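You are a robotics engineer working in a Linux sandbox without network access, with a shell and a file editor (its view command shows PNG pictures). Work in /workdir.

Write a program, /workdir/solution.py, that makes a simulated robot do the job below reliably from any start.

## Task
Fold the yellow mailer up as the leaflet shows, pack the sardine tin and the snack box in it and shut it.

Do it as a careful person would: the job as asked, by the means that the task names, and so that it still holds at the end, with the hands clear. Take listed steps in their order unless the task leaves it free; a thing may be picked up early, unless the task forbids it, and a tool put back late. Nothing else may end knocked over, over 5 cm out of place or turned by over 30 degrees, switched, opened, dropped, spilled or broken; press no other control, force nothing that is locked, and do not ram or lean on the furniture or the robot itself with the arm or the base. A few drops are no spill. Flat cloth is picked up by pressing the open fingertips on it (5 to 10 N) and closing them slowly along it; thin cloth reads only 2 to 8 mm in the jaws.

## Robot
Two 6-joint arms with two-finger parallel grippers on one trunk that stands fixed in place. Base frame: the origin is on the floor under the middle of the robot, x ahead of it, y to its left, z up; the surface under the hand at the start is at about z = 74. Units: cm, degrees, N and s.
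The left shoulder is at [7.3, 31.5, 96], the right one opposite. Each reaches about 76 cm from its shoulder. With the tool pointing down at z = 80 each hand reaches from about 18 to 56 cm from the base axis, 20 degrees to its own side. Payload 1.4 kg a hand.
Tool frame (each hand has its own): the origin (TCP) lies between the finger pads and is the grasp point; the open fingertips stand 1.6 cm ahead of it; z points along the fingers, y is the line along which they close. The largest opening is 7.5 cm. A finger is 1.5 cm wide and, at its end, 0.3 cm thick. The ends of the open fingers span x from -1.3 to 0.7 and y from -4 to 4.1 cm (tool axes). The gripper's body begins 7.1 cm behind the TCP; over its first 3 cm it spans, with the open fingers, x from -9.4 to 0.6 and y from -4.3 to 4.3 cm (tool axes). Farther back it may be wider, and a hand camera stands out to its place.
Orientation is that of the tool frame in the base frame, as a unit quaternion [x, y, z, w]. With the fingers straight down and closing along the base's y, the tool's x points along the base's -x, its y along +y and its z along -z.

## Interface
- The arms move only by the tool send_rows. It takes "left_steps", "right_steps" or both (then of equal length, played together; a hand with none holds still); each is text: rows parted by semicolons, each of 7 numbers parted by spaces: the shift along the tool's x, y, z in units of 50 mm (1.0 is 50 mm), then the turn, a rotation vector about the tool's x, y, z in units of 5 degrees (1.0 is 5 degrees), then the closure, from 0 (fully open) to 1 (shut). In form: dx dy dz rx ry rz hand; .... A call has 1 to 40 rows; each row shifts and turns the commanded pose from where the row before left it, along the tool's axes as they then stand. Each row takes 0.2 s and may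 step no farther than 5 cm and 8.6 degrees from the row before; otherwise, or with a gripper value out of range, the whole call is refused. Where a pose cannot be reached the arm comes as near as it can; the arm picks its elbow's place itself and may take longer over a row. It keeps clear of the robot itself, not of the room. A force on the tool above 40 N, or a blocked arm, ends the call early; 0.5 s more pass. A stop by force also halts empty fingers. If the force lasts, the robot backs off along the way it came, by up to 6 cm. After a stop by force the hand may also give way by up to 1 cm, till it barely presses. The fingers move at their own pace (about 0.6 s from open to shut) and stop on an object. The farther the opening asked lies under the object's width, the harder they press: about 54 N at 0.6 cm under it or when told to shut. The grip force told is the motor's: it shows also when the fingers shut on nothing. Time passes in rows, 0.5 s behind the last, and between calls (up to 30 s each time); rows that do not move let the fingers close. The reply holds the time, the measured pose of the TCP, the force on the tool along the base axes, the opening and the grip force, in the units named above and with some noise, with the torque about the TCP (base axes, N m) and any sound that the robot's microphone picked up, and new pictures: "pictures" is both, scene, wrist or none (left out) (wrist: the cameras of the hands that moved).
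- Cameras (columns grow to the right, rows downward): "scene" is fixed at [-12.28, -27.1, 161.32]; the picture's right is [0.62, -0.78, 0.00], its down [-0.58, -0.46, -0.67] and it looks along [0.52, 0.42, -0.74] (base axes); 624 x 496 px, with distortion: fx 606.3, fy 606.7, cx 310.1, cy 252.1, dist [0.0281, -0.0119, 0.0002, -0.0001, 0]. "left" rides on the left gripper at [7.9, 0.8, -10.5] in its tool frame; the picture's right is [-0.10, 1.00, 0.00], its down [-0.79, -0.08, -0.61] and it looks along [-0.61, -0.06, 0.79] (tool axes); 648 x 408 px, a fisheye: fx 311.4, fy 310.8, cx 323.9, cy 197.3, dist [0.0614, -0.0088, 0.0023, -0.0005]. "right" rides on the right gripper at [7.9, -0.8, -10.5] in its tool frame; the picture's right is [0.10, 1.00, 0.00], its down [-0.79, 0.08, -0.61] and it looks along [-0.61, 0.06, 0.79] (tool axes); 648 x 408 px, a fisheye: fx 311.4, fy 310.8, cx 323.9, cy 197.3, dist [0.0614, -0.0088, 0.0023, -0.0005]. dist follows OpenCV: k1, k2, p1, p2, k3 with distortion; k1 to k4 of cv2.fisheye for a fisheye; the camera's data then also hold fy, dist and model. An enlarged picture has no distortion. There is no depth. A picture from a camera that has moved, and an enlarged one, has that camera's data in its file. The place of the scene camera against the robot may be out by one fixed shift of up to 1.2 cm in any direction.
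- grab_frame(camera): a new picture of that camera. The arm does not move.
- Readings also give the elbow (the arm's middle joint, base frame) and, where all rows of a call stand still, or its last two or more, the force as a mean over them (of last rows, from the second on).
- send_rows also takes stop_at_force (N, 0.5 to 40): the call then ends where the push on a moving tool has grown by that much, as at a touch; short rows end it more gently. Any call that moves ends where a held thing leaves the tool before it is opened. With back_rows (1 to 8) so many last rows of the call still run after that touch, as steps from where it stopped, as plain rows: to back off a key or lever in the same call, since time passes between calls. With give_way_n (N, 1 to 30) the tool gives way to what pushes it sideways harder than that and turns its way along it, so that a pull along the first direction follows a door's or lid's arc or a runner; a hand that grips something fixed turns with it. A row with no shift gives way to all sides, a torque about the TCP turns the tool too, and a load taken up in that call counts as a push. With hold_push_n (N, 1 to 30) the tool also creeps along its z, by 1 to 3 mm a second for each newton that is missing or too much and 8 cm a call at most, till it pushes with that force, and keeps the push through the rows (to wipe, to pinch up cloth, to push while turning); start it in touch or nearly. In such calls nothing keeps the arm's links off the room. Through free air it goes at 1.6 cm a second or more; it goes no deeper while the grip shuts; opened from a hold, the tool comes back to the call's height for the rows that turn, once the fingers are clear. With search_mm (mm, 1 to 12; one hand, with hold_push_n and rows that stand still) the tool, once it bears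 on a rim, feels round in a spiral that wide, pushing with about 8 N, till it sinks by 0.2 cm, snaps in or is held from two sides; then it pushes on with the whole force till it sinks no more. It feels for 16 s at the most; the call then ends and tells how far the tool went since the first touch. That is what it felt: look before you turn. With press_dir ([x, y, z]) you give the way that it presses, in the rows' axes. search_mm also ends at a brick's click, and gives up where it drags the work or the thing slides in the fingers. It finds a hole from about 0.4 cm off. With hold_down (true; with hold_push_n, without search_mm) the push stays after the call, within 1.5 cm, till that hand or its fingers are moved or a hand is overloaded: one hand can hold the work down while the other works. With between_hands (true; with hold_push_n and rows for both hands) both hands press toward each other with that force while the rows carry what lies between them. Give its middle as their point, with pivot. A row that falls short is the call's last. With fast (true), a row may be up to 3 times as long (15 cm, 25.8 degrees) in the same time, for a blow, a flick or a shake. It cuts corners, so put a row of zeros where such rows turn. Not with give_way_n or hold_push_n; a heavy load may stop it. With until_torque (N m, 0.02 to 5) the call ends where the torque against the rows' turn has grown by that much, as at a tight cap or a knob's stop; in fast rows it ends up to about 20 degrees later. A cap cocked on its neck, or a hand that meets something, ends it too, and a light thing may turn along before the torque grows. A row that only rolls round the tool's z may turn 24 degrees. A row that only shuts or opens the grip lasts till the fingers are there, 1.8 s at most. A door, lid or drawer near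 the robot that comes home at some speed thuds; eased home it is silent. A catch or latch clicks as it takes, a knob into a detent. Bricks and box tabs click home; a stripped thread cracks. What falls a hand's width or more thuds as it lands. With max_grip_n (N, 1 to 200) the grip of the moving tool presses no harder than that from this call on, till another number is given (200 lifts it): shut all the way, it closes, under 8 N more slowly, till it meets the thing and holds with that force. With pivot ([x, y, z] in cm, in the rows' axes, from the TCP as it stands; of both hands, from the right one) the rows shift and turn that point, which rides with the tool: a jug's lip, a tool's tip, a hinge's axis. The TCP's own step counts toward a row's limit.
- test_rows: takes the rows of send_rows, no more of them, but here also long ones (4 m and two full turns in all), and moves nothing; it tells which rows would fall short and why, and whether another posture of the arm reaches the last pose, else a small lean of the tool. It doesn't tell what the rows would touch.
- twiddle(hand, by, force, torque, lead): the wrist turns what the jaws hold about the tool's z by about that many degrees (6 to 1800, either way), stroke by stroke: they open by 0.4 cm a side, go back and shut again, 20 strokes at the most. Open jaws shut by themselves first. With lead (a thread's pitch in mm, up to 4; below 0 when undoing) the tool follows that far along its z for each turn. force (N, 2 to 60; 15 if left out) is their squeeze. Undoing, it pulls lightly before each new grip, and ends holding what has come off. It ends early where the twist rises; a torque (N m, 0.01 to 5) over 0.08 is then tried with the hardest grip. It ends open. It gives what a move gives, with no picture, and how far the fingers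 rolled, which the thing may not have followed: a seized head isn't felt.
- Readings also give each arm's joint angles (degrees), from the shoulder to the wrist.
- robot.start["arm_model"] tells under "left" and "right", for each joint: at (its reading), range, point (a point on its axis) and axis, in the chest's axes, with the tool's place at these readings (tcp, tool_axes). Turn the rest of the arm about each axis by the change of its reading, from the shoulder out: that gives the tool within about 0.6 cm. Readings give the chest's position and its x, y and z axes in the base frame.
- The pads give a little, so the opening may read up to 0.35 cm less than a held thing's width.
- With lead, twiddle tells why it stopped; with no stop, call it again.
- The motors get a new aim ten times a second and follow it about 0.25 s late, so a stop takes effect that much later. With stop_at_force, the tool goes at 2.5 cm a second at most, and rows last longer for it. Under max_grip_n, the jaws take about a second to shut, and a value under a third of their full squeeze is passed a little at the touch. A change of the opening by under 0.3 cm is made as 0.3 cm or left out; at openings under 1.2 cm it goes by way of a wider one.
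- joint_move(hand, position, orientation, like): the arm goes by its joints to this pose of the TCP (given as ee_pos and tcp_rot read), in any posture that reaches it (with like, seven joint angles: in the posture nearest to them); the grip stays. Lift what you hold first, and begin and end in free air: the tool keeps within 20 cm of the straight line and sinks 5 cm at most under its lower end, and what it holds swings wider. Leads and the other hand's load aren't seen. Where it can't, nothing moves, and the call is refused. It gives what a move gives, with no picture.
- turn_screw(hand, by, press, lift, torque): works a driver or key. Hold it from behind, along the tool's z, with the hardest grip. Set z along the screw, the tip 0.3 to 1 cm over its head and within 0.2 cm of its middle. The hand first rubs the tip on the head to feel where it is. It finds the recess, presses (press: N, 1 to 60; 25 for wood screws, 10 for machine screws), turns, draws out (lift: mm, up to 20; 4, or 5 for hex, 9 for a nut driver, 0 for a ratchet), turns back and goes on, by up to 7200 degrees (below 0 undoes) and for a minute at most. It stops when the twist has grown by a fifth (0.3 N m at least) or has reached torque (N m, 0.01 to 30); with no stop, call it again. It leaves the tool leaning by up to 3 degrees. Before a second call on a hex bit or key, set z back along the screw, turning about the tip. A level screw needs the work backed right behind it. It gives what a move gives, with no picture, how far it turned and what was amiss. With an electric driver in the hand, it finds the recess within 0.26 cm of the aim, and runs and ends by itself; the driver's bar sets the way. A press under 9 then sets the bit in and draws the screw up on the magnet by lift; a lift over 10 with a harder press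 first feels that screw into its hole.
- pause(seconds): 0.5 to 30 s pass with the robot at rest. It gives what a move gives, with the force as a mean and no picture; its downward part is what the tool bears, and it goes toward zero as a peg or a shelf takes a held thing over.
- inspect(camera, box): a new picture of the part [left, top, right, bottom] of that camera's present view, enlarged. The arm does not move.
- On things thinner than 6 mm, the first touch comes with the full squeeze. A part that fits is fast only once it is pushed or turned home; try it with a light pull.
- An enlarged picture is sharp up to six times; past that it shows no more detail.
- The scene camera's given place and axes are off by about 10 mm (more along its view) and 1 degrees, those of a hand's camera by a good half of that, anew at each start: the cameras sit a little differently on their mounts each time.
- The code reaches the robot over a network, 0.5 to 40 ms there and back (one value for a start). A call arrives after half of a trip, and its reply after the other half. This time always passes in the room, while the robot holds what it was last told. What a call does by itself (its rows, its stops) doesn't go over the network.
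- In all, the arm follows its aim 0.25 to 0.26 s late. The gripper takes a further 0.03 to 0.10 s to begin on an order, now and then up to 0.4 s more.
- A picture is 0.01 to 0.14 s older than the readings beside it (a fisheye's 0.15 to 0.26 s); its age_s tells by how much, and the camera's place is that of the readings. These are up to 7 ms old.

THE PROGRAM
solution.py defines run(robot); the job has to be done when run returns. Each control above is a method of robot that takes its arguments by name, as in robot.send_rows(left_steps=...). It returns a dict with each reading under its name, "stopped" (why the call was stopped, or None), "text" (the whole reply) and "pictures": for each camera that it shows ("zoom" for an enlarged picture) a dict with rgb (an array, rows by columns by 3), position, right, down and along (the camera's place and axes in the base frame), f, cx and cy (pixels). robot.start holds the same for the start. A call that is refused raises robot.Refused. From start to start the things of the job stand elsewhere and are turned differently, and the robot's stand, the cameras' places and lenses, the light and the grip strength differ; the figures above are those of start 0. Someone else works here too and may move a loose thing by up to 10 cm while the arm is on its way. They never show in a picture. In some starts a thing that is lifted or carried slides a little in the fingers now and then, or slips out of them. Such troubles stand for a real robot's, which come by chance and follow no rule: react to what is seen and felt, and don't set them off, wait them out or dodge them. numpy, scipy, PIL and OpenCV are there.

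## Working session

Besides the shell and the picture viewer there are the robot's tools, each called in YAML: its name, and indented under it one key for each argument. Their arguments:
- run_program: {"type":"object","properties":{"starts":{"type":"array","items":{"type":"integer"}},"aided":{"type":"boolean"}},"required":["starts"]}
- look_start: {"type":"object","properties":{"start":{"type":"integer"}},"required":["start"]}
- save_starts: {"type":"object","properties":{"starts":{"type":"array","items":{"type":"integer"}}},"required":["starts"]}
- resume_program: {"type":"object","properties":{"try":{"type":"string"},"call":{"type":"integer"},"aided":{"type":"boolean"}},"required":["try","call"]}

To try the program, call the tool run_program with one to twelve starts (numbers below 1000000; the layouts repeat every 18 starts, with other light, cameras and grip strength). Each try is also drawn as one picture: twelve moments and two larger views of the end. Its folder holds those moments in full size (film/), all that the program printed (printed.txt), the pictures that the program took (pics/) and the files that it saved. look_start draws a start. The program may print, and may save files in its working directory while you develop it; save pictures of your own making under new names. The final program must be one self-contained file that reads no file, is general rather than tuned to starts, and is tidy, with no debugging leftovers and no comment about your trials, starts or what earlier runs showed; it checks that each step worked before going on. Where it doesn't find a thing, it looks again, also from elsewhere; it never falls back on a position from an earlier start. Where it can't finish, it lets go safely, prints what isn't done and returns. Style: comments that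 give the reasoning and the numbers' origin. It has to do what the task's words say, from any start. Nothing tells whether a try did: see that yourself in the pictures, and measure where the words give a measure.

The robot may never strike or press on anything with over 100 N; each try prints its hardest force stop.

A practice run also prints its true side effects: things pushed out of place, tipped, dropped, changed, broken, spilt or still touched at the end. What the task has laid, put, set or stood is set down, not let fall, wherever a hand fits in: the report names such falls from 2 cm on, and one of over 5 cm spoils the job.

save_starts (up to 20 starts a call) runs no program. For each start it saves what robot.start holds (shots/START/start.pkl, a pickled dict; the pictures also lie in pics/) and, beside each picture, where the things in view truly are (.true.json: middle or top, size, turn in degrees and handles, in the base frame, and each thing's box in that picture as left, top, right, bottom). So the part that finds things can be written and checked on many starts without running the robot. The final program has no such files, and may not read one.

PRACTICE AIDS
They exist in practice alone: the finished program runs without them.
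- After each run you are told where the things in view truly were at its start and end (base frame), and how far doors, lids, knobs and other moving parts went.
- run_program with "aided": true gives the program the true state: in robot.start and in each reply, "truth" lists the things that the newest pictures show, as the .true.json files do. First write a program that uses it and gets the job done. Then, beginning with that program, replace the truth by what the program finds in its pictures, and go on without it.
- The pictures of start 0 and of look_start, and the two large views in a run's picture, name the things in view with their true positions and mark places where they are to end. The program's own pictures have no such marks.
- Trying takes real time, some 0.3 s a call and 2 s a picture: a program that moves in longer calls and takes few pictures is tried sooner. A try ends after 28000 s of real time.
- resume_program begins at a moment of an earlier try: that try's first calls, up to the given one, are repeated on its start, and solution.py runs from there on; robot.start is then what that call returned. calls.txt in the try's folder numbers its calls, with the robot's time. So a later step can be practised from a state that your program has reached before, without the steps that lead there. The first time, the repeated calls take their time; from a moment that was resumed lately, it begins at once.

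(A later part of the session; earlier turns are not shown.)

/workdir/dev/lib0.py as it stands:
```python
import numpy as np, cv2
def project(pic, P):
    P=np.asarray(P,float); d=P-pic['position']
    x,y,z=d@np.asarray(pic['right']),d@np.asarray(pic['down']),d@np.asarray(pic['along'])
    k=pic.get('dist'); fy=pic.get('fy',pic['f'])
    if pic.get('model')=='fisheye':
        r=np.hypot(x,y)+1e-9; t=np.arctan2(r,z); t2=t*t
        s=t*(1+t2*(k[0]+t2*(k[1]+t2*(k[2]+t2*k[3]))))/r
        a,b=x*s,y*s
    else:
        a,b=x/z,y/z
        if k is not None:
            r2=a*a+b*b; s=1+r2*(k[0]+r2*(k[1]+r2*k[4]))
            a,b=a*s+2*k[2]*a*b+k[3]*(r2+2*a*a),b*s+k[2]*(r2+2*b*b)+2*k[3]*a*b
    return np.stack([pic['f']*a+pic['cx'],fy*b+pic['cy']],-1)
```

```bash
cd /workdir; ls dev runs | tail -80; cat dev/core.py dev/bot.py
```

```text
st.py
st_a.pkl
st_b.pkl
st_c.pkl
st_d.pkl
st_e.pkl
st_f.pkl
st_f2.pkl
st_f3.pkl
st_g.pkl
st_h.pkl
st_i.pkl
st_j.pkl
st_j2.pkl
st_k.pkl
st_l.pkl
st_m.pkl
st_n.pkl
st_o.pkl
top.py
true_pose.npy
vis.py

runs:
002_start0
003_start9
004_start15
005_start15
006_start15
007_start1
007_start15
008_start9
009_start2
010_start17
011_start9
012_start1
012_start15
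013_start1
014_start15
015_start15
016_start15
017_start15
018_start15
019_start15
020_start15
021_start15
022_start15
023_start15
024_start15
025_start15
026_start15
027_start15
028_start15
029_start15
030_start15
031_start15
032_start15
033_start15
034_start15
035_start15
036_start15
037_start15
038_start15
039_start15
040_start15
041_start15
042_start15
043_start15
044_start15
045_start15
046_start15
047_start15
048_start15
049_start15
050_start15
051_start15
052_start15
053_start15
054_start15
055_start15
import numpy as np, cv2, pickle, os, json
from scipy.spatial.transform import Rotation as Rot
from lib0 import project
TABLE=74.0
def rv(v): return Rot.from_rotvec(np.radians(np.asarray(v,float))).as_matrix()
def pose(p,R=np.eye(3)):
    T=np.eye(4);T[:3,:3]=R;T[:3,3]=p;return T
def flat(x,y,a,z=TABLE): return pose([x,y,z],rv([0,0,a]))
def inv(T): return np.linalg.inv(T)
def app(T,P): return np.asarray(P,float)@T[:3,:3].T+T[:3,3]
DOWN=np.diag([-1.,1,-1])
def ori(yaw,lean=(0,0)):
    """yaw: direction of the finger's sloping back; lean: the hand's top leans toward (x,y) by so many degrees"""
    return rv([-lean[1],lean[0],0])@rv([0,0,yaw])@DOWN
TIP=np.array([0.1,0,1.6])
def at(p,R,pt=TIP): return pose(np.asarray(p,float)-R@np.asarray(pt,float),R)
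def ik(side,T):
    R=T[:3,:3];W=T[:3,3]-16.64*R[:,2]-4.44*R[:,0]-[6,30 if side=='left' else -30,96]
    az=np.arctan2(W[1],W[0]);e=np.array([np.cos(az),np.sin(az),0]);n=np.array([-e[1],e[0],0])
    z=R[:,2];sd=np.arcsin(np.clip(z@n,-1,1));pit=np.arctan2(z@e,z[2])%(2*np.pi)
    r=W@e-2-7.4*np.sin(pit);h=W[2]-7.4*np.cos(pit);d=np.hypot(r,h)
    c=(d*d-26.4**2-25.22**2)/(2*26.4*25.22)
    el=np.arccos(np.clip(c,-1,1));sh=np.arctan2(r,h)-np.arctan2(25.22*np.sin(el),26.4+25.22*np.cos(el))
    x0=e*np.cos(pit)-np.array([0,0,1])*np.sin(pit);y0=np.cross(z,x0)
    ro=np.arctan2(R[:,0]@y0,R[:,0]@x0)
    q=np.degrees([az,sh,el,pit-sh-el,sd,ro]);q[2]+=13.76;q[3]-=13.76
    m=min(88-abs(q[3]),88-abs(q[4]),118-abs(q[5]),175-q[2],118-q[1],q[1]+88,(51.6-d)*10)
    return q,m
class Bot:
    def __init__(s,robot):
        s.r=robot;s.last=robot.start;s.f=open('log.txt','w');s.M=np.eye(4);s.K=None;s.pt={'left':TIP,'right':TIP};s.dq=False;s.n=0;s.truth={};s.rec=[]
        s.cmd={h:s.meas(h) for h in('left','right')}
        s.grip={h:float(np.clip(1-s.last[h+'_opening']/7.5,0,1)) for h in s.cmd}
        s.note(robot.start);s.scene=robot.start['pictures'].get('scene')
    def log(s,*a): print(*a,file=s.f,flush=True)
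    def meas(s,h): return pose(s.last[h+'_ee_pos'],Rot.from_quat(s.last[h+'_tcp_rot']).as_matrix())
    def note(s,r):
        s.now={t['name'].replace('yellow mailer ',''):t for t in r.get('truth',[])};s.truth.update(s.now)
    def angles(s):
        ab=lambda n:''.join(w[0] for w in n.split()).upper() if 'wing' not in n else n[0].upper()+'WING'
        o=' '.join(f"{ab(n)}={t['now']:.0f}" for n,t in sorted(s.now.items()) if 'now' in t and abs(t['now'])>0.7)
        t=s.now.get('yellow mailer')
        return o+(f" M={t['centre']},{t['yaw']+90:.0f},t{t['tilt']}" if t else '')
    def show(s,tag,hands=('left','right')):
        o=''
        for h in hands:
            p=app(s.where(h),s.pt[h]);F=s.M[:3,:3].T@s.last[h+'_force']
            o+=f" {h[0].upper()}({p[0]:.2f},{p[1]:.2f},{p[2]:.2f}) F({F[0]:.0f},{F[1]:.0f},{F[2]:.0f}) o{s.last[h+'_opening']}"
            if s.dq: o+=' dq'+str((ik(h,s.cmd[h])[0]-ik(h,s.meas(h))[0]).round(1))
        x=[l for l in s.last['text'].split('\n') if not l.startswith(('time','left_','right_','chest','left joints','right joints','stops so far','stopped in'))]
        s.log(f"#{s.n} {tag} t{s.last['time']:.0f}{o} | {s.angles()}",s.last['stopped'] or '',*x)
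    def call(s,name,**k):
        r=getattr(s.r,name)(**k);s.n+=1;s.note(r)
        if 'left_ee_pos' in r: s.last=r
        return r
    def go(s,left=None,right=None,step=3.0,turn=7.0,tag='',gl=None,gr=None,still=0,**kw):
        """left/right: pose, (pose, opening) or a list of these in the frame s.M; equal lengths played together"""
        W={h:(w if isinstance(w,list) else [w]) for h,w in(('left',left),('right',right)) if w is not None}
        W={h:[(s.rd(h,x[0]),1-x[1]/7.5) if isinstance(x,tuple) else (s.rd(h,x),None) for x in w] for h,w in W.items()}
        for h,g in(('left',gl),('right',gr)):
            if g is not None: s.grip[h]=g;W.setdefault(h,[(s.cmd[h],None)])
        N=max(len(w) for w in W.values());rows={h:[] for h in W};cur={h:s.cmd[h] for h in W}
        for i in range(N):
            tg={h:w[min(i,len(w)-1)] for h,w in W.items()}
            d={h:(tg[h][0][:3,3]-cur[h][:3,3],Rot.from_matrix(cur[h][:3,:3].T@tg[h][0][:3,:3]).as_rotvec(degrees=True)) for h in W}
            n=max(1,*[int(np.ceil(max(np.linalg.norm(a)/step,np.linalg.norm(b)/turn)-1e-6)) for a,b in d.values()])
            for h in W:
                q,m=ik(h,tg[h][0])
                if m<0.5: raise Exception(f'LIMIT {h} {tag} {q.round()} {m:.0f}')
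                R=cur[h][:3,:3];g0=s.grip[h];g1=g0 if tg[h][1] is None else float(np.clip(tg[h][1],0,1))
                for k in range(n):
                    rows[h].append(' '.join(f'{v:.5f}' for v in[*(R.T@d[h][0]/n/5),*(d[h][1]/n/5),g0+(g1-g0)*(k+1)/n]));R=R@rv(d[h][1]/n)
                cur[h]=tg[h][0];s.grip[h]=g1
        for h in W: rows[h]+=[f'0 0 0 0 0 0 {s.grip[h]:.5f}']*still
        n=len(next(iter(rows.values())))
        for i in range(0,n,40):
            k=dict(kw)
            if i+40<n: k.pop('pictures',None)
            r=s.call('send_rows',**{h+'_steps':';'.join(v[i:i+40]) for h,v in rows.items()},**k)
            bad=r['stopped'] or 'hand out of reach' in r['text']
            if bad: break
        for h in W: s.cmd[h]=s.meas(h) if bad else cur[h]
        if not bad:
            for h in W: s.rec.append((h,tag,s.cmd[h],s.meas(h),s.last[h+'_force'],s.last[h+'_moment']))
            pickle.dump(s.rec,open('rec.pkl','wb'))
        s.show(tag,tuple(W));return r
    def settle(s,h,T,o=None,tag='',**kw):
        s.go(**{h:T if o is None else (T,o)},tag=tag,**kw)
        D=inv(s.where(h))@T
        if np.linalg.norm(app(D,TIP)-TIP)>.1 or np.degrees(Rot.from_matrix(D[:3,:3]).magnitude())>.7: s.cmd[h]=s.meas(h);s.go(**{h:T},tag='fix')
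    def box(s):
        t=s.truth['yellow mailer'];s.M=flat(*t['centre'][:2],t['yaw']+90)
    def rd(s,h,T): return s.K[h].read(s.M@T) if s.K else s.M@T
    def test(s,left=None,right=None):
        k={}
        for h,T in(('left',left),('right',right)):
            if T is None: continue
            T=s.K[h].read(s.M@T) if s.K else s.M@T;D=inv(s.cmd[h])@T
            k[h+'_steps']=' '.join(f'{v:.4f}' for v in[*D[:3,3]/5,*Rot.from_matrix(D[:3,:3]).as_rotvec(degrees=True)/5,s.grip[h]])
        try: return s.r.test_rows(**k)
        except s.r.Refused as e: return {'text':'REFUSED '+str(e)}
    def jm(s,h,T,tag='jm'):
        T=s.K[h].read(s.M@T) if s.K else s.M@T
        s.call('joint_move',hand=h,position=list(T[:3,3]),orientation=list(Rot.from_matrix(T[:3,:3]).as_quat()));s.cmd[h]=T;s.show(tag,(h,))
    def here(s,h): return inv(s.M)@(s.K[h].true(s.cmd[h]) if s.K else s.cmd[h])
    def where(s,h): return inv(s.M)@(s.K[h].true(s.meas(h)) if s.K else s.meas(h))
    def loadcal(s,n):
        from kin import Kin
        s.K={}
        for h,(X,x) in pickle.load(open(f'/workdir/dev/cal_{n}.pkl','rb')).items(): s.K[h]=Kin(h,X);s.K[h].x=x
    def save(s,name): pickle.dump((s.cmd,s.grip,s.M,s.n,s.scene),open(f'/workdir/dev/st_{name}.pkl','wb'));s.log('SAVED',name,s.n)
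    def load(s,name): s.cmd,s.grip,s.M,s.n,s.scene=pickle.load(open(f'/workdir/dev/st_{name}.pkl','rb'))
    def up(s,h,d): return pose([0,0,d])@s.here(h)
    def snap(s,name,c=(0,0,3),half=22):
        p=s.scene
        u=project(p,app(s.M,c));k=half*p['f']/np.linalg.norm(app(s.M,c)-p['position'])
        box=[max(0,u[0]-k),max(0,u[1]-k*.8),min(624,u[0]+k),min(496,u[1]+k*.8)]
        r=s.call('inspect',camera='scene',box=[int(b) for b in box]);cv2.imwrite(f's{s.n:03d}_{name}.png',r['pictures']['zoom']['rgb'][:,:,::-1]);return r
    def zoom(s,h,name,box):
        r=s.call('inspect',camera=h,box=box);cv2.imwrite(f's{s.n:03d}_{name}.png',r['pictures']['zoom']['rgb'][:,:,::-1]);return r
    def cam(s,h,name):
        r=s.call('grab_frame',camera=h);p=r['pictures'][h];cv2.imwrite(f's{s.n:03d}_{name}.png',p['rgb'][:,:,::-1])
        pickle.dump((p,s.meas(h) if h!='scene' else None,{k:v for k,v in s.last.items() if k!='pictures'}),open(f's{s.n:03d}_{name}.pkl','wb'));return p
def truepose(robot):
    P=np.load('/workdir/dev/true_pose.npy');t=[t for t in robot.start['truth'] if t['name']=='yellow mailer'][0]
    i=np.argmin(np.linalg.norm(P[:,:2]-t['centre'][:2],axis=1));return flat(P[i,0],P[i,1],np.degrees(P[i,2]))

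S=np.diag([1.,-1,1,1])
def mir(T,h): return T if h=='left' else S@T@S
from box import *
from kin import Kin,chain,grav,SAG
GIVE=np.degrees(1/np.array([80,80,80,10,10,10.]))
FLEX=np.array([0,.09,.08,.83,1.5,.7])
SIDE={'left':1,'right':-1};OTHER={'left':'right','right':'left'}
def angle(A,B): return np.degrees(Rot.from_matrix(A[:3,:3].T@B[:3,:3]).magnitude())
class Way:
    def __init__(s,T,gap=None,force=None,pt=TIP,torque=None): s.T,s.gap,s.force,s.pt,s.torque=T,gap,force,np.array(pt,float),torque
    def on(s,h):
        if h=='left': return s
        m=np.array([1,-1,1]);return Way(S@s.T@S,s.gap,None if s.force is None else m*s.force,m*s.pt,None if s.torque is None else -m*s.torque)
def way(p,R,gap=None,force=None,pt=TIP): return Way(at(p,R,pt),gap,force,pt)
class Rig(Bot):
    def command(s,h,w):
        T=s.K[h].read(s.M@w.T)
        if w.force is None: return T
        q=ik(h,T)[0];T0,ax=chain(h,q);p=app(T0,w.pt);F=s.M[:3,:3]@w.force
        tau=np.array([a@np.cross(p-o,F)/100 for o,a in ax])
        if w.torque is not None: tau+=np.array([a@s.M[:3,:3]@w.torque for o,a in ax])
        return chain(h,q+(GIVE+FLEX)*tau)[0]@inv(T0)@T
    def where(s,h):
        T=s.meas(h);q=ik(h,T)[0];dq=ik(h,s.cmd[h])[0]-q;dq[:3]=0
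        return inv(s.M)@s.K[h].fk(q-dq*FLEX/GIVE,grav(h,q),s.K[h].x)
    def move(s,h,ways,mirror=True,**k): return s.both({h:ways},mirror,**k)
    def both(s,W,mirror=True,**k):
        a={}
        for h,ws in W.items():
            ws=[(w.on(h) if mirror else w) for w in(ws if isinstance(ws,list) else [ws])];s.pt[h]=ws[-1].pt
            a[h]=[s.command(h,w) if w.gap is None else (s.command(h,w),w.gap) for w in ws]
        return s.go(**a,**k)
    def rd(s,h,T): return T
    def place(s,h,ways,tol=.1,mirror=True,**k):
        s.move(h,ways,mirror,still=2,**k);w=ways[-1] if isinstance(ways,list) else ways;v=w.on(h) if mirror else w
        for i in range(2):
            T=s.where(h)
            if np.linalg.norm(app(T,v.pt)-app(v.T,v.pt))<tol and angle(T,v.T)<.8: break
            C=s.command(h,v);s.cmd[h]=s.meas(h)@pose([0,0,0]);s.go(**{h:C},tag='fix');
    def at(s,h): return mir(s.where(h),h)
    def lift(s,h,d,gap=None,**k):
        T=s.at(h);return s.move(h,[Way(pose([0,0,z])@T,gap) for z in(.3,d)],**k)
    def jaw(s,h,gap,**k): return s.go(**{'g'+h[0]:1-gap/7.5},**k)
```

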